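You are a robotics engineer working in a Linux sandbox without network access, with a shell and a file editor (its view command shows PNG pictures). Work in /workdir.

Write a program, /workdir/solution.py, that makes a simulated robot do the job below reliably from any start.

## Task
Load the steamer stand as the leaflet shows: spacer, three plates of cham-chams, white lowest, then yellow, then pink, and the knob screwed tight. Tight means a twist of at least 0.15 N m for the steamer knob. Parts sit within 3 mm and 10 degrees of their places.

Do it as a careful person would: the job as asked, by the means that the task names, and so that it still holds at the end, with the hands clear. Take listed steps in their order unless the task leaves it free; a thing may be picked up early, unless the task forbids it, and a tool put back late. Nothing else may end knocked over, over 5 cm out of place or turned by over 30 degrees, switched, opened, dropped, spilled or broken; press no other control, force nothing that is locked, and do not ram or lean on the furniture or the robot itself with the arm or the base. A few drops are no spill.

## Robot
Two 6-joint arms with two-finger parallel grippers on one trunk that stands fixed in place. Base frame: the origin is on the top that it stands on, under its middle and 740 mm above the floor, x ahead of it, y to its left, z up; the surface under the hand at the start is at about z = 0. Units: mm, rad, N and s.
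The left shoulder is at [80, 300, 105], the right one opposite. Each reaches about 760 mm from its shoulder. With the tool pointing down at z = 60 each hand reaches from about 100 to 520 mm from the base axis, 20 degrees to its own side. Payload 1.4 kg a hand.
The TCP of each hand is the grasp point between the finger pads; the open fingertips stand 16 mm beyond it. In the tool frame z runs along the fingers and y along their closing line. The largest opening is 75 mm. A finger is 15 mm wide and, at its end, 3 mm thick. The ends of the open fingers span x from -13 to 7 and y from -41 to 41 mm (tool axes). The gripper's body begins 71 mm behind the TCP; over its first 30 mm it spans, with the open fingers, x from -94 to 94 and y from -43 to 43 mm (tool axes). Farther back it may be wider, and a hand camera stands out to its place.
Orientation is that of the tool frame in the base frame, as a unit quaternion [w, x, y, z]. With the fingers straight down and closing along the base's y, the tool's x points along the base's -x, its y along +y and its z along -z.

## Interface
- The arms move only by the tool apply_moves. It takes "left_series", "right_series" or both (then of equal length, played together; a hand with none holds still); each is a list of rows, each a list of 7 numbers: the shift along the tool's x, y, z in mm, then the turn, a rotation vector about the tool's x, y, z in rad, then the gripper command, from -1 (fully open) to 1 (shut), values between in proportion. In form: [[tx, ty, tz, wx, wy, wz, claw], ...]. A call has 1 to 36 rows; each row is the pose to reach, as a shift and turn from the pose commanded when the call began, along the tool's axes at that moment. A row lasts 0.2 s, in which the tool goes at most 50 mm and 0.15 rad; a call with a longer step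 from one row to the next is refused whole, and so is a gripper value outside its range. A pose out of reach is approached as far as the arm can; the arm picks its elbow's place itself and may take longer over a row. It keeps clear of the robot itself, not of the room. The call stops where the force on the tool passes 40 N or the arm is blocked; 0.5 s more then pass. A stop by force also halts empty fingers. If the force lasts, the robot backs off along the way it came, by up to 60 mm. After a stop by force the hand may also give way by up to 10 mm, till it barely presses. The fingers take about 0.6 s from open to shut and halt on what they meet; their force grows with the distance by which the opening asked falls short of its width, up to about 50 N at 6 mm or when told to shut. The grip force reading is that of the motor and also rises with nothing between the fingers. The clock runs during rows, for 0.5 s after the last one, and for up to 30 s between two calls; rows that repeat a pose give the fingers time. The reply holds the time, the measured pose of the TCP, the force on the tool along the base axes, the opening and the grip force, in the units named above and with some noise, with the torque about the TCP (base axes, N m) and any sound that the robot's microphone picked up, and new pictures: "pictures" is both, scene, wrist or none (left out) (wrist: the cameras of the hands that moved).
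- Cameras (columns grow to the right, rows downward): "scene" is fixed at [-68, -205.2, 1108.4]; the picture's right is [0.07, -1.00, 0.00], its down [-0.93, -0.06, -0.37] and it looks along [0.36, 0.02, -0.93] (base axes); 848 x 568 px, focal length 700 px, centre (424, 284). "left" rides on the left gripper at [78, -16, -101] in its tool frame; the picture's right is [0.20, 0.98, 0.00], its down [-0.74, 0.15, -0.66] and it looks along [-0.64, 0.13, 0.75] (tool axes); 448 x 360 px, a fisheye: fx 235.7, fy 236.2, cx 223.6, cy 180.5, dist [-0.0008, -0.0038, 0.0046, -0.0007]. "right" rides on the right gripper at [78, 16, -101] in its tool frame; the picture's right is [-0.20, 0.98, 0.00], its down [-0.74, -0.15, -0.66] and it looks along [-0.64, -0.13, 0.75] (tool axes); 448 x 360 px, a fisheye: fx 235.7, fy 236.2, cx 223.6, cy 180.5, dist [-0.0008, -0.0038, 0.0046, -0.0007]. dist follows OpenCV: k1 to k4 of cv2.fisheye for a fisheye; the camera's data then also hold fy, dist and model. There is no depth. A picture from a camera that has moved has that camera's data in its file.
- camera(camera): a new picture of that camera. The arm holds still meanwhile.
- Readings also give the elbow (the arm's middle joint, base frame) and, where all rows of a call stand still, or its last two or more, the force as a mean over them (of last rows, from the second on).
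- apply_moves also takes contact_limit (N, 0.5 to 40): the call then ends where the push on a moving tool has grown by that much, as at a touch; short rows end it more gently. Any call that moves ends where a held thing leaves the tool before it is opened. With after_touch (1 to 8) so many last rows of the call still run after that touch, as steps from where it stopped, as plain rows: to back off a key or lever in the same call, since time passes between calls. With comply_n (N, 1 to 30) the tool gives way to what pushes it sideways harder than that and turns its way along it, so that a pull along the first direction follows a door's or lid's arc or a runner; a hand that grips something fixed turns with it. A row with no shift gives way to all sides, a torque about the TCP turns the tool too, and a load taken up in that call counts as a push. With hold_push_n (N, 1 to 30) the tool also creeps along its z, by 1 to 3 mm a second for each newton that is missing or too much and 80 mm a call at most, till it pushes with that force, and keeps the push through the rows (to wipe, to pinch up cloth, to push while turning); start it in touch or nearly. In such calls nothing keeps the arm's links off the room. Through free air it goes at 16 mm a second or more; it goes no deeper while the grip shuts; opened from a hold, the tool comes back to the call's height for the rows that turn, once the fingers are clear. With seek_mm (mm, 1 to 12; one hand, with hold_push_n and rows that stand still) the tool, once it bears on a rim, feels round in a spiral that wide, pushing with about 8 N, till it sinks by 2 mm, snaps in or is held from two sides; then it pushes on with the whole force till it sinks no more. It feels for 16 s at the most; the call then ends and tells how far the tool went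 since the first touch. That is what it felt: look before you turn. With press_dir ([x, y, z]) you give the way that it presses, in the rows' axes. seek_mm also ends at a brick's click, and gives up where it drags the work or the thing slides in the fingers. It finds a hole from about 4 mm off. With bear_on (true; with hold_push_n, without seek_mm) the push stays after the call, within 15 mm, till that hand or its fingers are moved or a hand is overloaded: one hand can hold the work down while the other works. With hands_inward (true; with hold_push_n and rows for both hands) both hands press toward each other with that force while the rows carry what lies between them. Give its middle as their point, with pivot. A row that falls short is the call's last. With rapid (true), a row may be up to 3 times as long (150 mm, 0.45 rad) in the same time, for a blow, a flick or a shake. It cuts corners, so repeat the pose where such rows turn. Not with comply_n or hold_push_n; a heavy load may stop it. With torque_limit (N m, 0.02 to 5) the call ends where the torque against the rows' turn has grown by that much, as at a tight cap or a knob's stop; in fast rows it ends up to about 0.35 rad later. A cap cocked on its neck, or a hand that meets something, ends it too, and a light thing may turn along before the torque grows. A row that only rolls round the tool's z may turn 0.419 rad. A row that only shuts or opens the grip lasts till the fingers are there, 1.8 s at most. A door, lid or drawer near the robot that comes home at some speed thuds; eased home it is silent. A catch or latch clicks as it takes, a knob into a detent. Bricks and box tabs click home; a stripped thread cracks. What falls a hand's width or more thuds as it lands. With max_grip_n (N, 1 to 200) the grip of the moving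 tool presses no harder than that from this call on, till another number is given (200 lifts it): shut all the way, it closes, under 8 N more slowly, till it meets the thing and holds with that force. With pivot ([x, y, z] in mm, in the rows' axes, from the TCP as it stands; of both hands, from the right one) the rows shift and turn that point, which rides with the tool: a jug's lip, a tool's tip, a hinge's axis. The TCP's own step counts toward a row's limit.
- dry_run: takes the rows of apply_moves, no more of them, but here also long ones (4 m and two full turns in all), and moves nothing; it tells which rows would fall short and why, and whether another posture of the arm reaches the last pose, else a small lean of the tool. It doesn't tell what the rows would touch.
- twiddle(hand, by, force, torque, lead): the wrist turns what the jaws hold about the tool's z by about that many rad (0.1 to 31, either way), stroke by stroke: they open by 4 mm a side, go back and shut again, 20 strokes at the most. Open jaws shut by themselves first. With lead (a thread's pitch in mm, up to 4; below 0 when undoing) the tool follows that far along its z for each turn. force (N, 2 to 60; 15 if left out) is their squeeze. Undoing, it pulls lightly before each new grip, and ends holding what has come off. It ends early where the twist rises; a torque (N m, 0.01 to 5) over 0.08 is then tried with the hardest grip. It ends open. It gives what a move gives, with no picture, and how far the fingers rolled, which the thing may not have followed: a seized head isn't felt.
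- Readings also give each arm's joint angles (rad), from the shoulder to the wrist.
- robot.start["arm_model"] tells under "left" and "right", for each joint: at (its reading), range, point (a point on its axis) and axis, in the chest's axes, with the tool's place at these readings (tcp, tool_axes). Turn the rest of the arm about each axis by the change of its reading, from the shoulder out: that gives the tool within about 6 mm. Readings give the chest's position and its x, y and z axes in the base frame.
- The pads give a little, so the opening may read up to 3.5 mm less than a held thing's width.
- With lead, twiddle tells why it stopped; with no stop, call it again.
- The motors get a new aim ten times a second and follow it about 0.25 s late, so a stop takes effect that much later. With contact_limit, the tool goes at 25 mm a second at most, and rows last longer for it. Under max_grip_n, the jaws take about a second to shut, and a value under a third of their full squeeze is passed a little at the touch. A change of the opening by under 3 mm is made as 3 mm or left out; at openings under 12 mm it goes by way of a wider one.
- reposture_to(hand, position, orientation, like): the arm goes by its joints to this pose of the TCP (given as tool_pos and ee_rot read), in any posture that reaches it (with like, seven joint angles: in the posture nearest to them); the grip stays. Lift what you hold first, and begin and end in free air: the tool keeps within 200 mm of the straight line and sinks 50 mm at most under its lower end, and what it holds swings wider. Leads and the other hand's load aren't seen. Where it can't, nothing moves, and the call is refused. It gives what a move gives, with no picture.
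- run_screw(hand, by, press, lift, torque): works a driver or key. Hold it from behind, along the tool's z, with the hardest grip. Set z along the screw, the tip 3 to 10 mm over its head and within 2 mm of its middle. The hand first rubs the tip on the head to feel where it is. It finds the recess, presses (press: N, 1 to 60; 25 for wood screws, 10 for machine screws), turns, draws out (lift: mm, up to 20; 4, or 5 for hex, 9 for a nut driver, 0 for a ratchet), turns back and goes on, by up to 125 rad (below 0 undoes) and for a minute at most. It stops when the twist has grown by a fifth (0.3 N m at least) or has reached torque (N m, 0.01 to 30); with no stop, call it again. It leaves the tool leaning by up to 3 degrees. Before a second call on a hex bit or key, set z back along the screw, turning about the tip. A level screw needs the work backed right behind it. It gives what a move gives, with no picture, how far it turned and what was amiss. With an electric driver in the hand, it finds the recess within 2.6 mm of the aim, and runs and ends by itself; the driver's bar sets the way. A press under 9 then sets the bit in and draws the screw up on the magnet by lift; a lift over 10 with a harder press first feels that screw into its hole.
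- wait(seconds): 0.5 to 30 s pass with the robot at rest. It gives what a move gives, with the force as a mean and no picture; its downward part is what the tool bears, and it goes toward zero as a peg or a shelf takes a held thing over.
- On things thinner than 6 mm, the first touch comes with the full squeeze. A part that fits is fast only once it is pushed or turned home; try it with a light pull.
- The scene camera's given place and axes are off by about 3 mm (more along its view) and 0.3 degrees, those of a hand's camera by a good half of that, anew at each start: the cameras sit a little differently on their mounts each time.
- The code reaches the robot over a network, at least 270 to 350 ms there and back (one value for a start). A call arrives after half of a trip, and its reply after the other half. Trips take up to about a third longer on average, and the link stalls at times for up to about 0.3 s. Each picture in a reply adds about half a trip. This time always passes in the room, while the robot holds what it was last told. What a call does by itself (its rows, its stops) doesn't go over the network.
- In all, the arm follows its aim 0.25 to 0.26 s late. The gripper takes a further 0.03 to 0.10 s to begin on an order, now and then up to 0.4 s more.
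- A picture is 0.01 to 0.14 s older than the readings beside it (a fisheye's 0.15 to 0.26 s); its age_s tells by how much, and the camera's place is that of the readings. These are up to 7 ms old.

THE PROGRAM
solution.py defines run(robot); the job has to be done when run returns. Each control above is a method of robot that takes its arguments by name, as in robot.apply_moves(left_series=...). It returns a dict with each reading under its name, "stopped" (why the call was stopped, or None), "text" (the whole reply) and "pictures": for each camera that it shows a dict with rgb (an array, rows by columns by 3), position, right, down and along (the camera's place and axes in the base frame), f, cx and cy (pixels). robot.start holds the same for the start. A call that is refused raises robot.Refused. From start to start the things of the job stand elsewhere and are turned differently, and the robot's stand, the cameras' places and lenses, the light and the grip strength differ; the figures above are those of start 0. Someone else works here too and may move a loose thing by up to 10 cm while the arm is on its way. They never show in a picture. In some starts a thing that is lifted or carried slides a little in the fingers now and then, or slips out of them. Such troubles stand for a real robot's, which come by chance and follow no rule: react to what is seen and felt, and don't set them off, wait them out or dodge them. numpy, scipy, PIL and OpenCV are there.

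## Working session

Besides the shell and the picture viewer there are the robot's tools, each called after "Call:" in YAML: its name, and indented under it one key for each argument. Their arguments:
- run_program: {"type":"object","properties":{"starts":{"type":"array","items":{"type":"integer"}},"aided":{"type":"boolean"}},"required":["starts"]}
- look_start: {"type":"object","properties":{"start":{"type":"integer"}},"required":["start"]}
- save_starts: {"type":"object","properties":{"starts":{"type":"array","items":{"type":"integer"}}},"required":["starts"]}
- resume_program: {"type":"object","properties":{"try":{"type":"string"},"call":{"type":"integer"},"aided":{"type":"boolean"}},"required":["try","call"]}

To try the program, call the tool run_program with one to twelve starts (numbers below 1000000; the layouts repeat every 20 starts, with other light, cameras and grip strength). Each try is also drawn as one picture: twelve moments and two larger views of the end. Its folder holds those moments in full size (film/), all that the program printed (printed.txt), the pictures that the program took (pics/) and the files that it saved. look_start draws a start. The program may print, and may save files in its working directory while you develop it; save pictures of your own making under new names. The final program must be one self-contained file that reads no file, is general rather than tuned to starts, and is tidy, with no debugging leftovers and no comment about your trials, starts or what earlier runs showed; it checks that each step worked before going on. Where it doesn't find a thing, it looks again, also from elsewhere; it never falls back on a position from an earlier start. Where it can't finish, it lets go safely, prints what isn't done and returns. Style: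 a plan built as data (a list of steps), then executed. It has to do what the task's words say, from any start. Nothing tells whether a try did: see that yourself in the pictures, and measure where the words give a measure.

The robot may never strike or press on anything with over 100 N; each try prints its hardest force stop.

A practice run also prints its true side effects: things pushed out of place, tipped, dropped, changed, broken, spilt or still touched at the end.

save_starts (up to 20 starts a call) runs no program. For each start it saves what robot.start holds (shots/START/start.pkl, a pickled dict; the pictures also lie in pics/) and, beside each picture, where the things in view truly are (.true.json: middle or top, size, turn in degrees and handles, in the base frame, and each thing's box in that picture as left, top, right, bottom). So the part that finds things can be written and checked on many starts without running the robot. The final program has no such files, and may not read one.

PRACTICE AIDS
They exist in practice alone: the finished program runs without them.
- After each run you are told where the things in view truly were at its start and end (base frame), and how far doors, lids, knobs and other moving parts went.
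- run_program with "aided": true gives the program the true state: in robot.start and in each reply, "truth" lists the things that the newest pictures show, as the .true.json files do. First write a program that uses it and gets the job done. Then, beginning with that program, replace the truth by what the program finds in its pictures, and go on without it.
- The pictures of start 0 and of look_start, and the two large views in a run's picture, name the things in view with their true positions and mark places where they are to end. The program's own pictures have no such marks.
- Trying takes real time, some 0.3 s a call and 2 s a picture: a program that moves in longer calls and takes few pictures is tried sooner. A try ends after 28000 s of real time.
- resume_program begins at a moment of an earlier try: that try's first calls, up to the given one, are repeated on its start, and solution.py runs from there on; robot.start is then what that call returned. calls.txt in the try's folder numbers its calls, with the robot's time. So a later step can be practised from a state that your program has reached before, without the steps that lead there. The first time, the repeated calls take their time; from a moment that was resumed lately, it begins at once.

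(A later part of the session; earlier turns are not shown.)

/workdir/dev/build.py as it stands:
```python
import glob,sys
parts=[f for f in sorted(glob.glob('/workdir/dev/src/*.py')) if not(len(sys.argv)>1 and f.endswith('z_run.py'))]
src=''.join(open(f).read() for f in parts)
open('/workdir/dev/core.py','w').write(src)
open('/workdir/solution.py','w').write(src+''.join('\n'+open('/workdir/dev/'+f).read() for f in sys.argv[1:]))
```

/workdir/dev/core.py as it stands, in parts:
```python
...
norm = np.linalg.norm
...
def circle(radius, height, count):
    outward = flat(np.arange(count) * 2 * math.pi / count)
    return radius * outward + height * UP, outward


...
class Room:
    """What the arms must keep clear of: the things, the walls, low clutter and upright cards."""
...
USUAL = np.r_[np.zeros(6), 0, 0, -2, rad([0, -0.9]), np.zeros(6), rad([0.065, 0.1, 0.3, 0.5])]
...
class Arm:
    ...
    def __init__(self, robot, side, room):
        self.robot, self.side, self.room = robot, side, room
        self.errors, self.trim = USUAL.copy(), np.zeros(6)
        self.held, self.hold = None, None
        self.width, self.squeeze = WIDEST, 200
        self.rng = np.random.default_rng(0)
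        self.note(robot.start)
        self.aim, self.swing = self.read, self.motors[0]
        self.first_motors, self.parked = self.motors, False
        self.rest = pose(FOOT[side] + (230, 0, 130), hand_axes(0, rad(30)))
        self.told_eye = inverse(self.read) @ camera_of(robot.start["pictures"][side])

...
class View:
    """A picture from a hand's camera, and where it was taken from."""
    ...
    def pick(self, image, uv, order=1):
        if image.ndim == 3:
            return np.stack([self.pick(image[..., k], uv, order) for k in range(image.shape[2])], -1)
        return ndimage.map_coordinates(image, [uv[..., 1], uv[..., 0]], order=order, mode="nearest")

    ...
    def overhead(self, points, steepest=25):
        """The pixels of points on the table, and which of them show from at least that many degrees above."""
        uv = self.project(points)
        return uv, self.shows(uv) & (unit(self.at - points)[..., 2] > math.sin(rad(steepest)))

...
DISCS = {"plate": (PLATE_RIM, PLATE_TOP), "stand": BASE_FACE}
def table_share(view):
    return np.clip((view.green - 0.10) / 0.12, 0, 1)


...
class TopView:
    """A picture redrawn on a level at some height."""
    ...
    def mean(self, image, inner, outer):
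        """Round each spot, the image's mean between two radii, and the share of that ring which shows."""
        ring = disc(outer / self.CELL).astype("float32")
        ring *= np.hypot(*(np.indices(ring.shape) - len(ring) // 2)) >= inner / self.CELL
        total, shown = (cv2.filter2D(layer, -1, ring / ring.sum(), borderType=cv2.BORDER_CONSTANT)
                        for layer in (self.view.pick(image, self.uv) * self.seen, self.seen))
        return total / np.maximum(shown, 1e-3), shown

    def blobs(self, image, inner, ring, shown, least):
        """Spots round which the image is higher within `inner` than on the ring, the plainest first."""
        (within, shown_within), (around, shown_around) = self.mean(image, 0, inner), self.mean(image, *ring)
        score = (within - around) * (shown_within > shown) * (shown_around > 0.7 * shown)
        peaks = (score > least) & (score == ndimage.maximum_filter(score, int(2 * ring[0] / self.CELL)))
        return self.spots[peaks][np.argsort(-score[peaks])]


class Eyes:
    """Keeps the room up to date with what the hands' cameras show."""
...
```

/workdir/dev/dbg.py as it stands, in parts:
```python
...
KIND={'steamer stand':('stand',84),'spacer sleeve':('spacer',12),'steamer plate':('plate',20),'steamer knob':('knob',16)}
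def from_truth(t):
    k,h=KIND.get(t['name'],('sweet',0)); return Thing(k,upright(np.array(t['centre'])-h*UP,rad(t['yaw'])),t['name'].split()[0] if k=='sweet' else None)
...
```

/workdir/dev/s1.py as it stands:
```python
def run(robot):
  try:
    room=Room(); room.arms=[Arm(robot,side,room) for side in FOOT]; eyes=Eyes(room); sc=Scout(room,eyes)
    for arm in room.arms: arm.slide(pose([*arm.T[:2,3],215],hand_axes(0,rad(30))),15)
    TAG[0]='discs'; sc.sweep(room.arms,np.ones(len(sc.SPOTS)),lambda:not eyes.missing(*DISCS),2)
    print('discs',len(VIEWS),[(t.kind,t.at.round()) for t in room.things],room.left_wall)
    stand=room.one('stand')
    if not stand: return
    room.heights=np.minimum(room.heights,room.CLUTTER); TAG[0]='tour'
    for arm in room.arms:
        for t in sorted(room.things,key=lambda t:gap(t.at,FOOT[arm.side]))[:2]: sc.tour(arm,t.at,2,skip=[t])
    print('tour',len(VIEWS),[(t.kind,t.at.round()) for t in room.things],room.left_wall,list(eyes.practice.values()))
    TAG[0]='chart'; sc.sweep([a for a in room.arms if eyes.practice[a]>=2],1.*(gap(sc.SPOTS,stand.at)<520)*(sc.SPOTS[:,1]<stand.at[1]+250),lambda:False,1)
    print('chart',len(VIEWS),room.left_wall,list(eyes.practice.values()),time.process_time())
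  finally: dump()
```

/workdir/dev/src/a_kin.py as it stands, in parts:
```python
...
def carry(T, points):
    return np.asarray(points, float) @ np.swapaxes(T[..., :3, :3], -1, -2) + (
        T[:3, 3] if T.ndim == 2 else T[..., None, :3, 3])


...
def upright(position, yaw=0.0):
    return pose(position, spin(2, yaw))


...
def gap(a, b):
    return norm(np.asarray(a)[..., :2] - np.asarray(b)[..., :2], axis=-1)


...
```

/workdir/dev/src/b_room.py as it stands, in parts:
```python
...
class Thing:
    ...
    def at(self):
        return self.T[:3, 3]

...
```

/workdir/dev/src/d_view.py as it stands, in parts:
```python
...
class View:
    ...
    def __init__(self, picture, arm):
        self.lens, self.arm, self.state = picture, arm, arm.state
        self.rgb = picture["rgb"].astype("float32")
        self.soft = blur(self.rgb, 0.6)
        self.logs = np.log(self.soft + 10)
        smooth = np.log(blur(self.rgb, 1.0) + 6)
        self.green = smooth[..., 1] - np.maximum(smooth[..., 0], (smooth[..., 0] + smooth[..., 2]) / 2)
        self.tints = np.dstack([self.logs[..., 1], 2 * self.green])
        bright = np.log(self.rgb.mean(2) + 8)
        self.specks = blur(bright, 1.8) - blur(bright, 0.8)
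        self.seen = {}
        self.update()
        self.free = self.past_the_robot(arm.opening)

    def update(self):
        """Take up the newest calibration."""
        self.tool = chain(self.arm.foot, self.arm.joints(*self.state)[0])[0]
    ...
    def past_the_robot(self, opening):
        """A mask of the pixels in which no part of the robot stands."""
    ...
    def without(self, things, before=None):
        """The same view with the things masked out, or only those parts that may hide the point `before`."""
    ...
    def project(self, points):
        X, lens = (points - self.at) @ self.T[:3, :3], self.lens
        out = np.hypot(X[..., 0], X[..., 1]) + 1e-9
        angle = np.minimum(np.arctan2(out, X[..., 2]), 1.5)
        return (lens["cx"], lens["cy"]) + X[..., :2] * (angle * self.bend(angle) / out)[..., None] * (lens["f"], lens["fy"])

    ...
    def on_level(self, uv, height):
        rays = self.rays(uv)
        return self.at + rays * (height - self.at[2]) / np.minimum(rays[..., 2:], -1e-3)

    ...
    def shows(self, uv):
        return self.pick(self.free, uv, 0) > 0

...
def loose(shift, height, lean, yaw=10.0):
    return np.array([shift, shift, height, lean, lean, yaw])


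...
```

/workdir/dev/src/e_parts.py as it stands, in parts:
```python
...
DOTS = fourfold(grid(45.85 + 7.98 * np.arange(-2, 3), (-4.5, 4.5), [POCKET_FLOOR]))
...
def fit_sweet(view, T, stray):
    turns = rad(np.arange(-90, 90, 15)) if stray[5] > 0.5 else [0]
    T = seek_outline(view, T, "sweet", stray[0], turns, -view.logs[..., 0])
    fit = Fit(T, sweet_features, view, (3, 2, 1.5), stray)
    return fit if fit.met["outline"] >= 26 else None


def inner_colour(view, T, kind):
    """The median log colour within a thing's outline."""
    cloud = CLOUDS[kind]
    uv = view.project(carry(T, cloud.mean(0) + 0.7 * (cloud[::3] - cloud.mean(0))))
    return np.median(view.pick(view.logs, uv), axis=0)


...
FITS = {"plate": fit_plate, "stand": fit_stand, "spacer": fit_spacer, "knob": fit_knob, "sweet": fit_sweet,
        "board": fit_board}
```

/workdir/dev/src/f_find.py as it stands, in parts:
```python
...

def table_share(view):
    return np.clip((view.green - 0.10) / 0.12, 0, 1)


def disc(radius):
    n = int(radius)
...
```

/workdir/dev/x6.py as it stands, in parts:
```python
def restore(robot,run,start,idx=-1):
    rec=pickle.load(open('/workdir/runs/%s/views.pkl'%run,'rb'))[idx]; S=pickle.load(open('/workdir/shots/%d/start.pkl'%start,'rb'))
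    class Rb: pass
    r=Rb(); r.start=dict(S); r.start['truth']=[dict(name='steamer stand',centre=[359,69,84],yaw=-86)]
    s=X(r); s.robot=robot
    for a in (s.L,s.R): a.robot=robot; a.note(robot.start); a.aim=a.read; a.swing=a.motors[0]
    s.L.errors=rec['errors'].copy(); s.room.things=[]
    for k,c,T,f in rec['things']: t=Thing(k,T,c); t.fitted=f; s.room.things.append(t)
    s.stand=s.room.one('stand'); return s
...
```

Call:
run_program:
  starts: [0,16,7,9]
  aided: true

```text
start 0: the program ran to its end; ended at 184 s after 60 calls; force stops 0; side effects: none; picture: runs/018_start0/film.png
truly, at the start (base frame, mm): steamer stand middle [359.0, -126.0, 84.0], turned 109.0 degrees; spacer sleeve middle [114.0, -124.0, 12.0], turned -128.0 degrees; steamer plate middle [178.0, 81.0, 20.0], turned -114.0 degrees; white cham-cham middle [430.0, -227.0, 10.0], turned -18.0 degrees; white cham-cham middle [471.0, -519.0, 12.0], turned -85.0 degrees; white cham-cham middle [387.0, -356.0, 22.0], turned -42.0 degrees; white cham-cham middle [265.0, -413.0, 22.0], turned 170.0 degrees; steamer plate middle [247.0, 295.0, 20.0], turned -93.0 degrees; yellow cham-cham middle [258.0, -559.0, 10.0], turned 130.0 degrees; yellow cham-cham middle [225.0, -256.0, 12.0], turned 163.0 degrees; yellow cham-cham middle [208.0, -396.0, 10.0], turned -74.0 degrees; yellow cham-cham middle [199.0, -187.0, 10.0], turned 54.0 degrees; steamer plate middle [552.0, 55.0, 20.0], turned -84.0 degrees; pink cham-cham middle [287.0, -279.0, 22.0], turned -88.0 degrees; pink cham-cham middle [367.0, -512.0, 16.0], turned -68.0 degrees; pink cham-cham middle [508.0, -376.0, 10.0], turned -75.0 degrees
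truly, at the end (base frame, mm): steamer stand middle [359.0, -126.0, 84.0], turned 109.0 degrees; spacer sleeve middle [114.0, -124.0, 12.0], turned -128.0 degrees; steamer plate middle [178.0, 81.0, 20.0], turned -114.0 degrees; white cham-cham middle [430.0, -227.0, 10.0], turned -18.0 degrees; white cham-cham middle [471.0, -519.0, 12.0], turned -85.0 degrees; white cham-cham middle [387.0, -356.0, 22.0], turned -42.0 degrees; white cham-cham middle [265.0, -413.0, 22.0], turned 170.0 degrees; steamer plate middle [247.0, 295.0, 20.0], turned -93.0 degrees; yellow cham-cham middle [258.0, -559.0, 10.0], turned 130.0 degrees; yellow cham-cham middle [225.0, -256.0, 12.0], turned 163.0 degrees; yellow cham-cham middle [208.0, -396.0, 10.0], turned -74.0 degrees; yellow cham-cham middle [199.0, -187.0, 10.0], turned 54.0 degrees; steamer plate middle [552.0, 55.0, 20.0], turned -84.0 degrees; pink cham-cham middle [151.0, -296.0, 10.0], turned -28.0 degrees; pink cham-cham middle [287.0, -279.0, 22.0], turned -88.0 degrees; pink cham-cham middle [367.0, -512.0, 16.0], turned -68.0 degrees
discs 7 [('plate', array([551.,  55.,   0.])), ('stand', array([ 359., -124.,   -0.])), ('plate', array([180.,  81.,  -0.])), ('plate', array([249., 295.,  -0.]))] 420.0
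tour 15 [('plate', array([550.,  54.,   0.])), ('stand', array([ 358., -126.,   -0.])), ('plate', array([178.,  81.,   0.])), ('plate', array([247., 294.,  -0.]))] 420.0 [12, 10]
chart 25 420.0 [13, 18] 10.262657835

start 16: the program ran to its end; ended at 117 s after 38 calls; force stops 0; side effects: none; picture: runs/018_start16/film.png
truly, at the start (base frame, mm): steamer stand middle [383.0, 380.0, 84.0], turned -90.0 degrees; spacer sleeve middle [130.0, 242.0, 12.0], turned 97.0 degrees; steamer plate middle [129.0, 471.0, 20.0], turned 106.0 degrees; white cham-cham middle [173.0, 328.0, 10.0], turned -34.0 degrees; white cham-cham middle [233.0, -27.0, 10.0], turned -86.0 degrees; white cham-cham middle [184.0, 73.0, 10.0], turned 150.0 degrees; white cham-cham middle [500.0, 149.0, 12.0], turned 50.0 degrees; steamer plate middle [359.0, 824.0, 20.0], turned -163.0 degrees; yellow cham-cham middle [508.0, 221.0, 10.0], turned 61.0 degrees; yellow cham-cham middle [512.0, 317.0, 10.0], turned 72.0 degrees; yellow cham-cham middle [419.0, 110.0, 22.0], turned 112.0 degrees; yellow cham-cham middle [435.0, 275.0, 10.0], turned 114.0 degrees; steamer plate middle [541.0, 584.0, 20.0], turned -133.0 degrees; pink cham-cham middle [362.0, 164.0, 22.0], turned 91.0 degrees; pink cham-cham middle [188.0, 159.0, 10.0], turned 42.0 degrees; pink cham-cham middle [383.0, 273.0, 10.0], turned -90.0 degrees
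truly, at the end (base frame, mm): steamer stand middle [383.0, 380.0, 84.0], turned -90.0 degrees; spacer sleeve middle [130.0, 242.0, 12.0], turned 97.0 degrees; steamer plate middle [129.0, 471.0, 20.0], turned 106.0 degrees; white cham-cham middle [173.0, 328.0, 10.0], turned -34.0 degrees; white cham-cham middle [233.0, -27.0, 10.0], turned -86.0 degrees; white cham-cham middle [184.0, 73.0, 10.0], turned 150.0 degrees; white cham-cham middle [500.0, 149.0, 12.0], turned 50.0 degrees; steamer plate middle [359.0, 824.0, 20.0], turned -163.0 degrees; yellow cham-cham middle [508.0, 221.0, 10.0], turned 61.0 degrees; yellow cham-cham middle [512.0, 317.0, 10.0], turned 72.0 degrees; yellow cham-cham middle [419.0, 110.0, 22.0], turned 112.0 degrees; yellow cham-cham middle [435.0, 275.0, 10.0], turned 114.0 degrees; steamer plate middle [541.0, 584.0, 20.0], turned -133.0 degrees; pink cham-cham middle [362.0, 164.0, 22.0], turned 91.0 degrees; pink cham-cham middle [188.0, 159.0, 10.0], turned 42.0 degrees; pink cham-cham middle [383.0, 273.0, 10.0], turned -90.0 degrees
discs 2 [('stand', array([382., 379.,   0.])), ('plate', array([540., 582.,  -0.])), ('plate', array([129., 471.,   0.])), ('plate', array([360., 821.,   0.]))] 827.5540158623014
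tour 6 [('stand', array([382., 380.,  -0.])), ('plate', array([540., 584.,  -0.])), ('plate', array([129., 471.,   0.])), ('plate', array([358., 822.,   0.]))] 827.5540158623014 [12, 0]
chart 16 875.4361698020248 [20, 0] 6.02076155

start 7: the program ran to its end; ended at 186 s after 63 calls; force stops 0; side effects: none; picture: runs/018_start7/film.png
truly, at the start (base frame, mm): steamer stand middle [423.0, -16.0, 84.0], turned 177.0 degrees; spacer sleeve middle [308.0, -104.0, 12.0], turned -92.0 degrees; steamer plate middle [199.0, 148.0, 20.0], turned -2.0 degrees; white cham-cham middle [351.0, -167.0, 22.0], turned -115.0 degrees; white cham-cham middle [515.0, -254.0, 10.0], turned -93.0 degrees; white cham-cham middle [268.0, -415.0, 12.0], turned -20.0 degrees; white cham-cham middle [455.0, -396.0, 22.0], turned -103.0 degrees; steamer plate middle [446.0, 416.0, 20.0], turned -126.0 degrees; yellow cham-cham middle [420.0, -200.0, 22.0], turned -34.0 degrees; yellow cham-cham middle [229.0, -201.0, 10.0], turned 102.0 degrees; yellow cham-cham middle [157.0, -42.0, 10.0], turned -22.0 degrees; yellow cham-cham middle [288.0, 18.0, 10.0], turned 114.0 degrees; steamer plate middle [509.0, 177.0, 20.0], turned -14.0 degrees; pink cham-cham middle [216.0, -400.0, 10.0], turned 42.0 degrees; pink cham-cham middle [259.0, -126.0, 10.0], turned 96.0 degrees; pink cham-cham middle [229.0, -325.0, 10.0], turned -89.0 degrees
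truly, at the end (base frame, mm): steamer stand middle [423.0, -16.0, 84.0], turned 177.0 degrees; spacer sleeve middle [308.0, -104.0, 12.0], turned -92.0 degrees; steamer plate middle [199.0, 148.0, 20.0], turned -2.0 degrees; white cham-cham middle [351.0, -167.0, 22.0], turned -115.0 degrees; white cham-cham middle [515.0, -254.0, 10.0], turned -93.0 degrees; white cham-cham middle [268.0, -415.0, 12.0], turned -20.0 degrees; white cham-cham middle [455.0, -396.0, 22.0], turned -103.0 degrees; steamer plate middle [446.0, 416.0, 20.0], turned -126.0 degrees; yellow cham-cham middle [420.0, -200.0, 22.0], turned -34.0 degrees; yellow cham-cham middle [229.0, -201.0, 10.0], turned 102.0 degrees; steamer plate middle [509.0, 177.0, 20.0], turned -14.0 degrees; pink cham-cham middle [216.0, -400.0, 10.0], turned 42.0 degrees; pink cham-cham middle [259.0, -126.0, 10.0], turned 96.0 degrees; pink cham-cham middle [229.0, -325.0, 10.0], turned -89.0 degrees; pink cham-cham middle [149.0, -102.0, 10.0], turned -53.0 degrees; steamer knob middle [324.0, 92.0, 16.0], turned 177.0 degrees
discs 7 [('stand', array([422., -14.,  -0.])), ('plate', array([508., 178.,   0.])), ('plate', array([445., 416.,   0.])), ('plate', array([ 332., -547.,    0.]))] 530.5845691476258
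tour 15 [('stand', array([421., -15.,  -0.])), ('plate', array([508., 177.,   0.])), ('plate', array([446., 416.,   0.])), ('plate', array([ 392., -581.,    0.]))] 544.8143911334619 [14, 5]
chart 26 544.8143911334619 [16, 11] 9.963104761

start 9: the program ran to its end; ended at 99 s after 34 calls; force stops 0; side effects: none; picture: runs/018_start9/film.png
truly, at the start (base frame, mm): steamer stand middle [354.0, 199.0, 84.0], turned -96.0 degrees; spacer sleeve middle [233.0, 229.0, 12.0], turned -114.0 degrees; steamer plate middle [299.0, 373.0, 20.0], turned -87.0 degrees; white cham-cham middle [462.0, -10.0, 22.0], turned -104.0 degrees; white cham-cham middle [223.0, 4.0, 10.0], turned -158.0 degrees; white cham-cham middle [498.0, 161.0, 10.0], turned -42.0 degrees; white cham-cham middle [312.0, -92.0, 22.0], turned -88.0 degrees; steamer plate middle [471.0, 589.0, 20.0], turned -15.0 degrees; yellow cham-cham middle [462.0, 80.0, 10.0], turned 141.0 degrees; yellow cham-cham middle [254.0, -110.0, 22.0], turned 174.0 degrees; yellow cham-cham middle [236.0, 91.0, 10.0], turned 19.0 degrees; yellow cham-cham middle [345.0, 87.0, 10.0], turned 31.0 degrees; steamer plate middle [528.0, 316.0, 20.0], turned 176.0 degrees; pink cham-cham middle [247.0, -241.0, 10.0], turned -18.0 degrees; pink cham-cham middle [486.0, -158.0, 12.0], turned 108.0 degrees; pink cham-cham middle [201.0, 160.0, 10.0], turned -90.0 degrees
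truly, at the end (base frame, mm): steamer stand middle [354.0, 199.0, 84.0], turned -96.0 degrees; spacer sleeve middle [233.0, 229.0, 12.0], turned -114.0 degrees; steamer plate middle [299.0, 373.0, 20.0], turned -87.0 degrees; white cham-cham middle [462.0, -10.0, 22.0], turned -104.0 degrees; white cham-cham middle [223.0, 4.0, 10.0], turned -158.0 degrees; white cham-cham middle [498.0, 161.0, 10.0], turned -42.0 degrees; white cham-cham middle [312.0, -92.0, 22.0], turned -88.0 degrees; steamer plate middle [471.0, 589.0, 20.0], turned -15.0 degrees; yellow cham-cham middle [462.0, 80.0, 10.0], turned 141.0 degrees; yellow cham-cham middle [254.0, -110.0, 22.0], turned 174.0 degrees; yellow cham-cham middle [236.0, 91.0, 10.0], turned 19.0 degrees; yellow cham-cham middle [345.0, 87.0, 10.0], turned 31.0 degrees; steamer plate middle [528.0, 316.0, 20.0], turned 176.0 degrees; pink cham-cham middle [247.0, -241.0, 10.0], turned -18.0 degrees; pink cham-cham middle [486.0, -158.0, 12.0], turned 108.0 degrees; pink cham-cham middle [201.0, 160.0, 10.0], turned -90.0 degrees
discs 1 [('stand', array([360., 201.,  -0.])), ('plate', array([299., 372.,   0.])), ('plate', array([529., 324.,  -0.])), ('plate', array([462., 594.,   0.]))] 692.1475195921947
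tour 5 [('stand', array([352., 200.,   0.])), ('plate', array([300., 375.,  -0.])), ('plate', array([527., 314.,  -0.])), ('plate', array([473., 588.,   0.]))] 692.1475195921947 [11, 0]
chart 14 692.1475195921947 [19, 0] 4.765086597
```

```bash
ls /workdir/runs | tail -5
```

```text
017_start5
018_start0
018_start16
018_start7
018_start9
```

```bash
cd /workdir/dev; cat > off.py <<'E'
# offline helpers: rebuild views from a views.pkl
exec(open('/workdir/dev/core.py').read()); exec(open('/workdir/dev/dbg.py').read())
class FakeArm(Arm):
    def __init__(s,r,errors=None):
        s.side=r['side']; s.errors=(r['errors'] if errors is None else errors).copy(); s.told_eye=r['told_eye']; s.opening=r['opening']; s._state=r['state']; s.held=None; s.first_motors=r.get('first')
    @property
    def state(s): return s._state
def records(run): return pickle.load(open('/workdir/runs/%s/views.pkl'%run,'rb'))
def load(run,final=True,only=None):
    V=records(run); E={r['side']:r['errors'] for r in V}; out=[]
    for i,r in enumerate(V):
        if only is not None and i not in only: out.append(None); continue
        v=View(r['pic'],FakeArm(r,E[r['side']] if final else None)); v.rec=r; v.tag=r['tag']; out.append(v)
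    return out
def replay(run):
    V=records(run); room=Room(); A={}
    for r in V:
        if r['side'] not in A: A[r['side']]=FakeArm(r,USUAL)
    room.arms=list(A.values()); eyes=Eyes(room)
    def views():
        for r in V:
            a=A[r['side']]; a._state=r['state']; a.opening=r['opening']; v=View(r['pic'],a); v.rec=r; v.tag=r['tag']; yield v
    return room,eyes,views()
def all_truth(V):
    T={}
    for r in V:
        for t in r['truth'] or []: T[(t['name'],tuple(t['centre']))]=t
    return list(T.values())
def crop(v,uv,h=32,k=6,g=.8,marks=(),label=''):
    x,y=np.round(uv).astype(int); im=cv2.copyMakeBorder(v.lens['rgb'],h+200,h+200,h+200,h+200,0)[y+200:y+200+2*h,x+200:x+200+2*h]
    im=cv2.resize((255*(im/255.)**g).astype('uint8'),None,fx=k,fy=k,interpolation=cv2.INTER_CUBIC)[...,::-1].copy()
    for P,c in marks:
        for p in P: cv2.circle(im,tuple(np.round((p-(x-h,y-h)+.5)*k*8).astype(int)),10,c,-1,cv2.LINE_AA,3)
    im=im[::-1,::-1].copy(); cv2.putText(im,label,(3,14),0,.45,(0,255,255),1); return im
def sheet(ims,cols,name='a'):
    ims=[cv2.resize(i,ims[0].shape[1::-1]) for i in ims]
    while len(ims)%cols: ims.append(0*ims[0])
    cv2.imwrite('/workdir/dev/v/%s.png'%name,np.vstack([np.hstack(ims[i:i+cols]) for i in range(0,len(ims),cols)]))
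E
cat > t31.py <<'E'
exec(open('/workdir/dev/off.py').read())
import sys
ims=[]
for run in sys.argv[1:]:
    V=load(run); S=Room.SPOTS; n=np.zeros(S.shape[:2]); g=n.copy(); best=n+1e9; rgb=np.zeros(S.shape)
    for v in V:
        uv,seen=v.overhead(S,25); n+=seen; g+=seen*v.pick(table_share(v),uv); d=np.where(seen,norm(S-v.at,axis=-1),1e9); k=d<best; best[k]=d[k]; rgb[k]=v.pick(v.rgb,uv)[k]
    a=(255*(rgb/255)**.7).astype('uint8')[::-1,::-1,::-1]; b=np.dstack([(n==0)*120,255*g/np.maximum(n,1),(n>0)*100*(g<.25*n)]).astype('uint8')[::-1,::-1]
    ims+=[cv2.resize(x,None,fx=1.7,fy=1.7) for x in (a,b)]
sheet(ims,2)
E
python3 t31.py 018_start0 018_start16 018_start7 018_start9
```

```text
(no output)
```

View /workdir/dev/v/a.png

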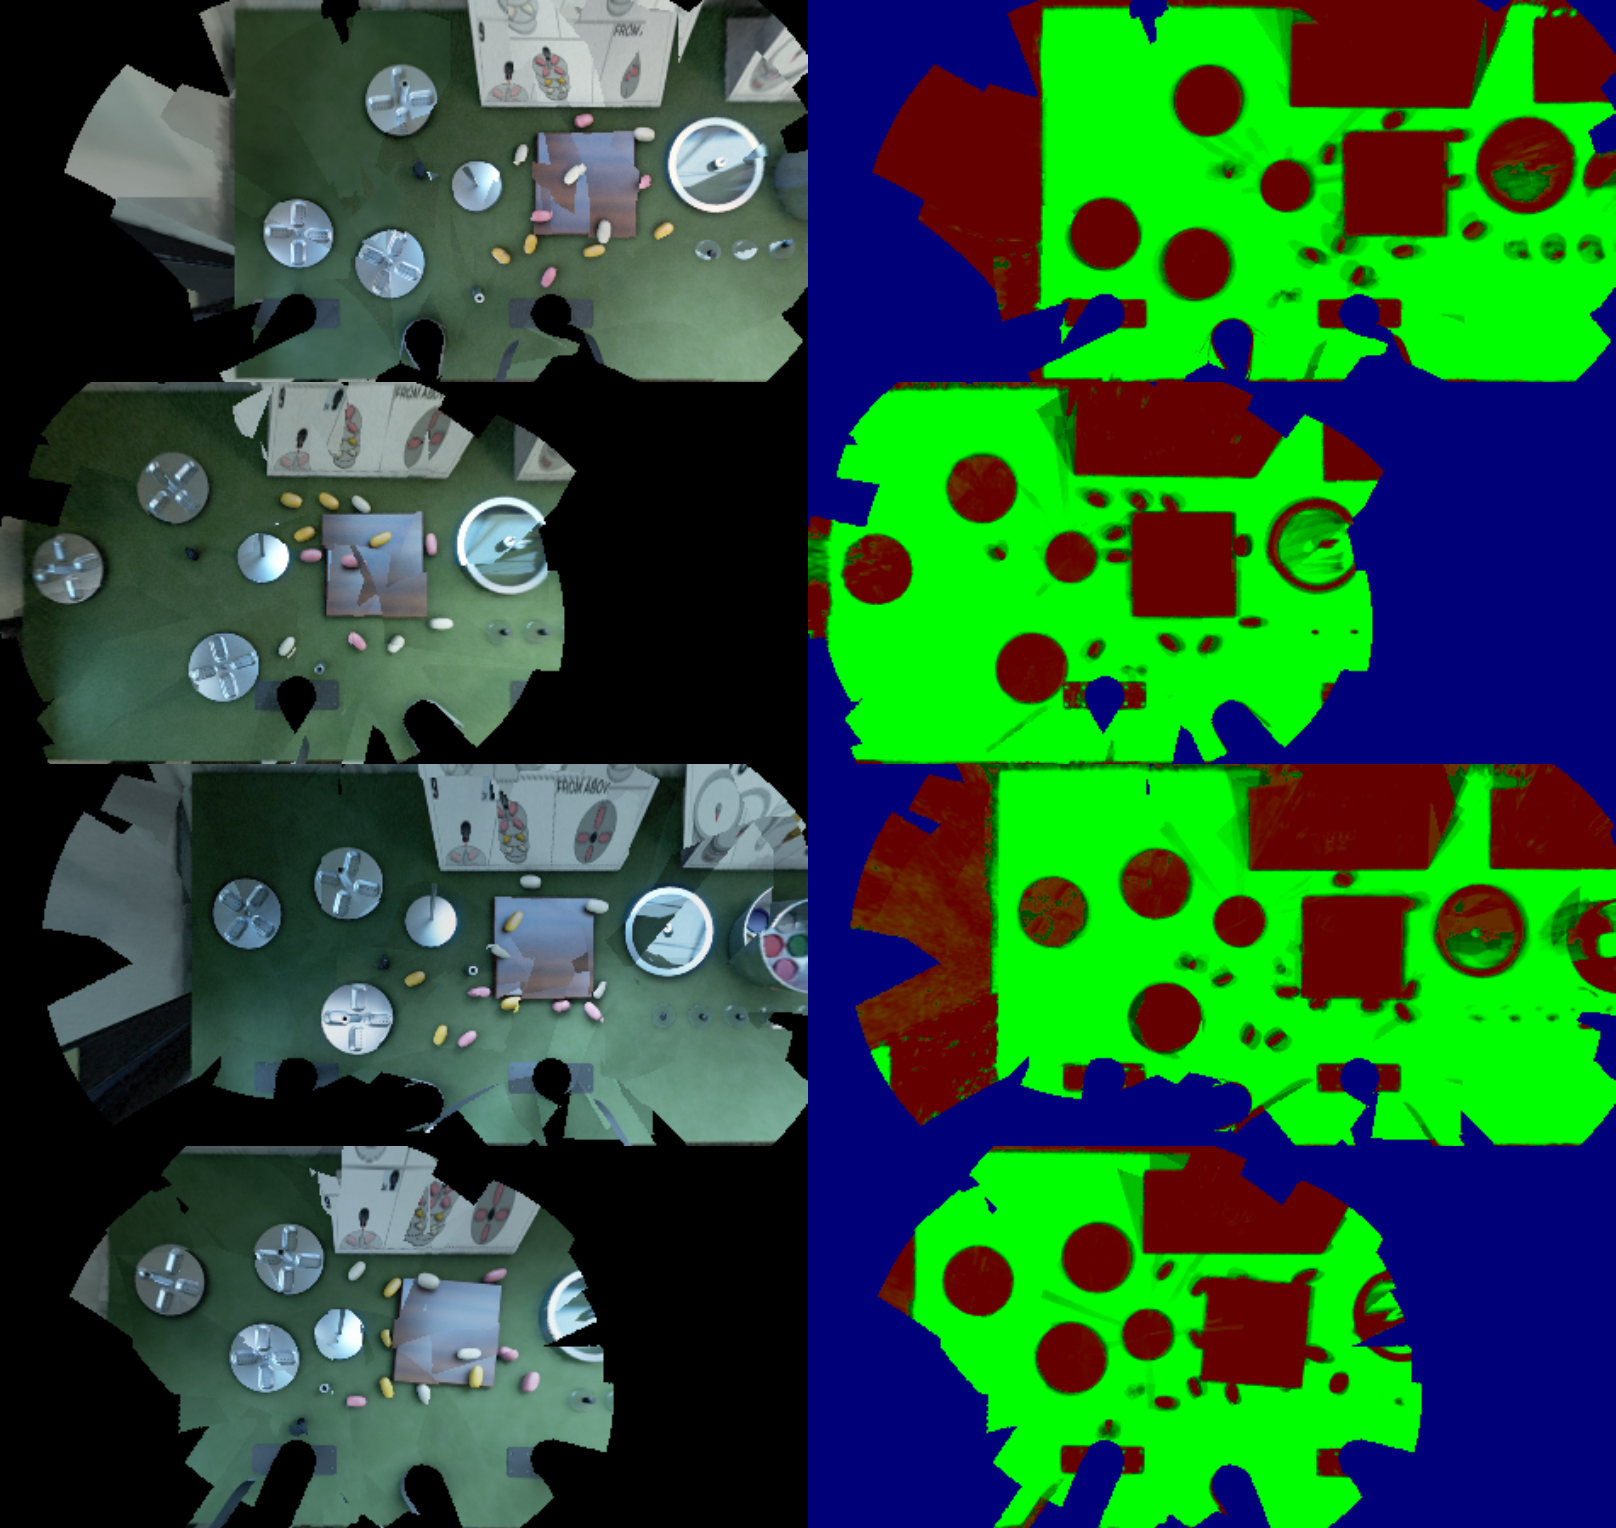

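```bash
cd /workdir/dev; cat > t32.py <<'E'
exec(open('/workdir/dev/off.py').read())
import sys
for run in sys.argv[1:]:
    V=load(run,False); TT=[from_truth(t) for t in all_truth([v.rec for v in V]) if t['name'] in('steamer plate','steamer stand')]; out={}; G={}
    for v in V:
        top=TopView(v,9); g=v.green[v.free>0]; G.setdefault(v.arm.side,[]).append([np.median(g[g>.2]),np.median(g[g<.2])])
        for kind in DISCS:
            R=DISCS[kind][0]
            for spot in top.blobs(1-table_share(v),R-7,(R+8,R+18),.55,.5)[:4]:
                f=FITS[kind](v,upright(spot*(1,1,0)),loose(25,25,.08))
                if not f or f.met['rim']<45: continue
                ok=any(t.kind==kind and gap(t.at,f.at)<45 for t in TT)
                uv=v.project(carry(f.T,DOTS)); sh=v.shows(uv)
                cue=(v.pick(v.specks,uv)[sh].mean()*1000 if kind=='plate' else f.met.get('rod',0))
                out.setdefault((kind,ok),[]).append('%d/%d/%d/%.0f/z%.0f'%(norm(v.at-f.at),f.met['rim'],f.met.get('dots',0),cue,f.at[2]))
    print(run,{k:np.round(np.nanmedian(x,0),2).tolist() for k,x in G.items()})
    for k,x in out.items(): print('  ',k,' '.join(sorted(x)[::1 if not k[1] else 2]))
E
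python3 t32.py 018_start0 018_start16 018_start7 018_start9
```

```text
018_start0 {'left': [0.3799999952316284, 0.05000000074505806], 'right': [0.36000001430511475, 0.029999999329447746]}
   ('plate', True) 248/104/78/130/z-0 250/107/76/123/z-1 251/103/80/121/z0 283/79/61/97/z-1 283/79/61/97/z-1 294/55/22/90/z-1 296/103/54/64/z0 296/103/54/64/z0 298/115/70/80/z0 298/115/70/80/z0 299/113/74/71/z0 299/113/74/71/z0 311/62/50/114/z-0 311/62/50/114/z-0 314/56/36/81/z-1 361/70/46/39/z0 361/70/46/39/z0 384/118/57/59/z1 394/119/61/50/z3 404/64/26/66/z5 423/112/0/4/z-2 446/113/35/52/z3
   ('stand', True) 248/77/0/12/z-0 299/118/0/11/z-1 346/120/0/12/z-0 374/48/0/0/z-22 411/116/0/12/z3
   ('stand', False) 247/56/0/0/z50 253/66/0/0/z31 260/54/0/0/z29 262/47/0/0/z19 275/50/0/0/z29 287/55/0/0/z33 358/52/0/11/z34 360/54/0/12/z13 363/63/0/7/z4 370/46/0/0/z39 379/54/0/0/z46 385/49/0/0/z19 399/67/0/0/z-3 407/53/0/0/z24 425/49/0/0/z20 429/56/0/0/z-17 493/86/0/12/z4
   ('plate', False) 313/45/0/-3/z-7 365/46/0/-4/z-9 373/49/0/-8/z19 421/48/0/-2/z-60 445/50/0/-1/z-39
018_start16 {'left': [0.4300000071525574, 0.07000000029802322]}
   ('plate', True) 250/104/74/145/z0 261/48/0/-13/z-1 296/117/78/118/z-0 346/59/42/103/z-1 385/113/48/93/z2 412/112/53/90/z0 493/108/0/-55/z5
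   ('stand', True) 261/108/0/12/z1 301/116/0/12/z-2 329/116/0/10/z7 366/92/0/0/z-2
   ('stand', False) 239/48/0/0/z24 328/58/0/11/z22 339/48/0/10/z34 352/64/0/0/z59 361/64/0/7/z-3 370/60/0/10/z-12 405/61/0/0/z0 521/61/0/0/z-4 529/53/0/0/z-12 555/86/0/0/z-22
   ('plate', False) 390/46/0/-15/z-20
018_start7 {'left': [0.550000011920929, 0.10999999940395355], 'right': [0.3700000047683716, 0.07000000029802322]}
   ('plate', True) 250/104/80/197/z0 264/101/79/186/z0 276/99/68/107/z1 276/99/68/107/z1 300/109/66/115/z0 314/59/50/158/z0 337/112/62/77/z0 337/112/62/77/z0 363/115/55/105/z-0 374/115/44/95/z-2 400/64/29/87/z-11
   ('stand', True) 262/117/0/12/z-1 302/117/0/12/z-8 312/82/0/9/z-1 357/118/0/0/z-1 403/53/0/0/z-3 403/53/0/0/z-3
   ('stand', False) 271/46/0/0/z23 293/65/0/0/z56 303/63/0/0/z40 319/45/0/0/z29 330/53/0/0/z48 332/50/0/0/z24 338/47/0/11/z6 364/54/0/0/z31 386/52/0/0/z35 392/52/0/0/z5 399/61/0/0/z9 420/53/0/0/z40 498/46/0/9/z-11 503/63/0/0/z0 548/51/0/0/z-8
   ('plate', False) 244/59/0/1/z26 309/49/0/-0/z9 331/52/0/10/z19 359/51/0/-4/z-38 374/54/0/-19/z-12 374/61/44/40/z8 417/60/0/-12/z-37 434/62/0/12/z-24 456/67/0/-17/z15 531/69/0/9/z2
018_start9 {'left': [0.4099999964237213, 0.07000000029802322]}
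   ('plate', True) 240/58/28/241/z-0 251/103/80/170/z-0 296/101/69/122/z-1 298/73/56/153/z3 313/96/74/140/z1 327/118/74/99/z0 386/74/52/69/z-1 412/109/41/79/z-2 476/107/37/102/z14
   ('stand', True) 251/54/0/0/z-1 300/116/0/12/z-1 302/96/0/12/z-1 317/79/0/12/z-7
   ('stand', False) 180/47/0/0/z65 188/48/0/0/z53 271/55/0/10/z37 302/56/0/12/z19 381/45/0/0/z31 436/83/0/0/z-7 447/56/0/0/z-45
   ('plate', False) 327/52/0/-36/z-21 339/48/0/-4/z-68 340/53/0/1/z-24
```

```bash
cd /workdir/dev; python3 - <<'E'
p='src/d_view.py'; s=open(p).read()
s=s.replace('''        self.free = self.past_the_robot(arm.opening)
''','''        self.free = self.past_the_robot(arm.opening)
        greens = self.green[(self.free > 0) & (self.green > 0.22)]
        self.table = np.clip((self.green - 0.42 * (np.median(greens) if greens.size else 0.4)) / 0.1 + 0.5, 0, 1)
''')
open(p,'w').write(s)
p='src/f_find.py'; s=open(p).read()
s=s.replace('''def table_share(view):
    return np.clip((view.green - 0.10) / 0.12, 0, 1)


''','').replace("table_share(view)","view.table")
open(p,'w').write(s)
E
python3 build.py dbg.py s1.py
cat > t33.py <<'E'
exec(open('/workdir/dev/off.py').read())
import sys
for run in sys.argv[1:]:
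    V=load(run); AT=all_truth([v.rec for v in V]); TT=[from_truth(t) for t in AT if t['name'] in KIND or 'cham' in t['name']]; out={}
    D=[t for t in TT if t.kind in DISCS]; S=[t for t in TT if t.kind=='sweet']; print(run,len(TT)); C={}; t0=time.time()
    for v in V:
        if run.endswith('7') and v.arm.side=='right': continue
        top=TopView(v.without(D),14)
        for spot in top.blobs(v.logs[...,0],9,(26,34),.9,.2):
            if spot[0]>560 or norm(v.at-spot)>430: continue
            near=[t for t in S if gap(t.at,spot)<22]; z=near[0].at[2] if near else 10
            f=fit_sweet(v,upright(v.on_level(v.project(spot),z)),loose(10,1,.05,10))
            if f:
                ok=bool(near); out.setdefault(('sweet',ok),[]).append('%d/%d/%.0f'%(norm(v.at-f.at),f.met['outline'],f.score)+('' if ok else '@%d,%d'%tuple(f.at[:2])))
                if ok: r,g,b=inner_colour(v,f.T,'sweet'); C.setdefault(near[0].colour,[]).append((r-g,g-b))
            elif near: out.setdefault(('sweet','miss'),[]).append('%d'%norm(v.at-spot))
        top=TopView(v.without(D+S),14)
        for spot in top.blobs(1-v.table,7,(30,38),.9,.4):
            if spot[0]>600 or norm(v.at-spot)>430: continue
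            for kind in('spacer','knob'):
                ok=any(t.kind==kind and gap(t.at,spot)<25 for t in TT); f=FITS[kind](v,upright(spot*(1,1,0)),loose(10,1,.02))
                if f: out.setdefault((kind,ok),[]).append('%d/%s/%.1f'%(norm(v.at-f.at),'+'.join(map(str,f.met.values())),inner_colour(v,f.T,kind)[1]-np.median(v.pick(v.logs[...,1],v.project(carry(f.T,circle(45,0,20)[0])))))+('' if ok else '@%d,%d'%tuple(f.at[:2])))
                elif ok: out.setdefault((kind,'miss'),[]).append('%d'%norm(v.at-spot))
    for k,x in sorted(out.items(),key=str): x=sorted(x); print('  ',k,len(x),' '.join(x[::1+len(x)//12]))
    print('  ',{k:(np.min(x,0).round(2).tolist(),np.max(x,0).round(2).tolist()) for k,x in ((k,np.array(x,float)) for k,x in C.items())},round(time.time()-t0))
E
python3 t33.py 018_start0 018_start16 018_start7 018_start9
```

```text
018_start0 17
   ('knob', False) 117 275/24+3/-0.5@385,7 291/30+7/-0.8@384,8 293/17+3/-0.1@117,-117 304/24+8/-0.7@385,7 313/16+1/0.7@194,-665 329/27+6/-0.6@385,8 329/27+6/-0.6@385,8 329/30+6/-0.5@385,8 329/30+6/-0.5@385,8 336/25+7/0.7@385,7 350/18+3/-0.0@120,-120 415/14+9/0.8@385,7
   ('spacer', False) 4 289/12+13+11/0.5@537,-208 352/22+15+6/-0.1@209,-746 390/11+12+7/-0.3@207,-660 406/11+10+13/0.7@547,-303
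   ('spacer', True) 5 296/28+20+23/0.4 296/28+20+23/0.4 296/28+20+23/0.4 312/28+20+19/-0.1 354/28+20+18/0.2
   ('sweet', 'miss') 6 236 247 288 358 364 398
   ('sweet', False) 3 295/27/21@213,461 397/26/22@557,-171 404/29/21@223,-824
   ('sweet', True) 52 219/36/34 252/48/46 264/47/43 280/39/37 296/48/46 310/48/46 334/48/44 355/26/23 363/45/42 381/48/43 420/37/35
   {'white': ([-0.1, -0.04], [0.01, 0.07]), 'yellow': ([0.08, 0.47], [0.19, 0.79]), 'pink': ([0.32, -0.3], [0.44, -0.15])} 8
018_start16 17
   ('knob', False) 67 269/23+6/-0.7@387,539 269/24+6/-0.7@387,539 269/25+6/-0.7@387,539 271/30+0/-0.7@388,540 307/24+7/-0.7@387,541 307/25+7/-0.7@387,540 309/31+0/-0.8@387,540 311/26+7/-0.9@387,540 315/17+0/-0.0@259,142 341/10+6/0.0@137,240 375/10+7/0.0@260,235 412/13+6/-1.8@-98,669
   ('spacer', 'miss') 1 388
   ('spacer', False) 3 357/11+10+4/-0.0@472,219 373/13+10+10/-0.1@472,227 437/14+11+12/-0.0@568,176
   ('spacer', True) 4 265/27+20+19/0.1 277/28+20+18/0.0 343/27+20+17/-0.0 399/27+20+17/-0.1
   ('sweet', 'miss') 6 266 295 314 335 368 378
   ('sweet', False) 1 442/26/19@356,-201
   ('sweet', True) 53 225/39/30 253/48/46 269/48/45 284/48/46 300/48/45 308/48/45 321/48/46 346/44/42 375/45/42 390/39/37 404/38/27
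   {'pink': ([0.21, -0.21], [0.35, -0.15]), 'yellow': ([0.03, 0.26], [0.13, 0.84]), 'white': ([-0.15, 0.01], [-0.09, 0.05])} 5
018_start7 18
   ('knob', 'miss') 1 348
   ('knob', False) 9 332/15+6/0.6@590,541 375/19+1/-0.9@244,549 377/12+6/0.9@544,-42 382/16+3/0.4@290,544 394/13+4/0.1@299,-101 423/22+5/0.5@548,-118 427/15+6/-0.5@125,549 430/15+2/0.9@547,-43 432/11+5/0.3@322,-151
   ('knob', True) 17 285/26+6/-0.1 285/26+6/-0.1 285/26+6/-0.1 285/28+6/-0.1 285/28+6/-0.1 285/29+6/-0.1 285/29+6/-0.1 285/29+6/-0.1 289/23+0/0.2
   ('spacer', True) 4 320/28+20+22/1.0 320/28+20+22/1.0 320/28+20+22/1.0 396/28+20+13/0.3
   ('sweet', 'miss') 1 419
   ('sweet', True) 7 308/48/46 311/48/46 348/46/41 348/48/45 376/48/46 408/28/26 418/48/45
   {'yellow': ([-0.05, 0.45], [-0.03, 0.72]), 'pink': ([0.16, -0.28], [0.17, -0.27]), 'white': ([-0.22, -0.07], [-0.22, -0.07])} 2
018_start9 16
   ('knob', False) 38 273/23+4/-0.6@147,289 273/23+4/-0.6@147,289 273/23+4/-0.6@148,289 280/28+5/-0.9@148,288 280/28+5/-0.9@148,288 308/28+7/-0.8@149,288 319/19+7/-1.1@147,289 320/28+7/-0.9@149,288 370/14+4/0.1@378,286 427/12+7/-0.4@71,214
   ('spacer', True) 9 244/28+20+19/0.6 244/28+20+20/0.6 272/28+20+23/-0.2 287/28+20+22/0.5 287/28+20+23/0.5 299/28+20+18/-0.1 302/28+20+19/-0.1 309/28+20+22/-0.1 339/24+20+18/0.3
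   ('sweet', 'miss') 1 302
   ('sweet', False) 4 312/40/36@306,-186 313/36/33@305,-185 405/29/23@556,125 429/34/28@305,-189
   ('sweet', True) 47 232/48/45 240/41/38 258/48/46 279/48/46 286/46/43 305/42/40 324/45/43 336/44/42 342/48/47 351/28/22 371/40/37 401/48/46
   {'white': ([-0.21, -0.07], [-0.13, -0.02]), 'yellow': ([-0.02, 0.39], [0.05, 0.72]), 'pink': ([0.17, -0.25], [0.25, -0.19])} 4
```

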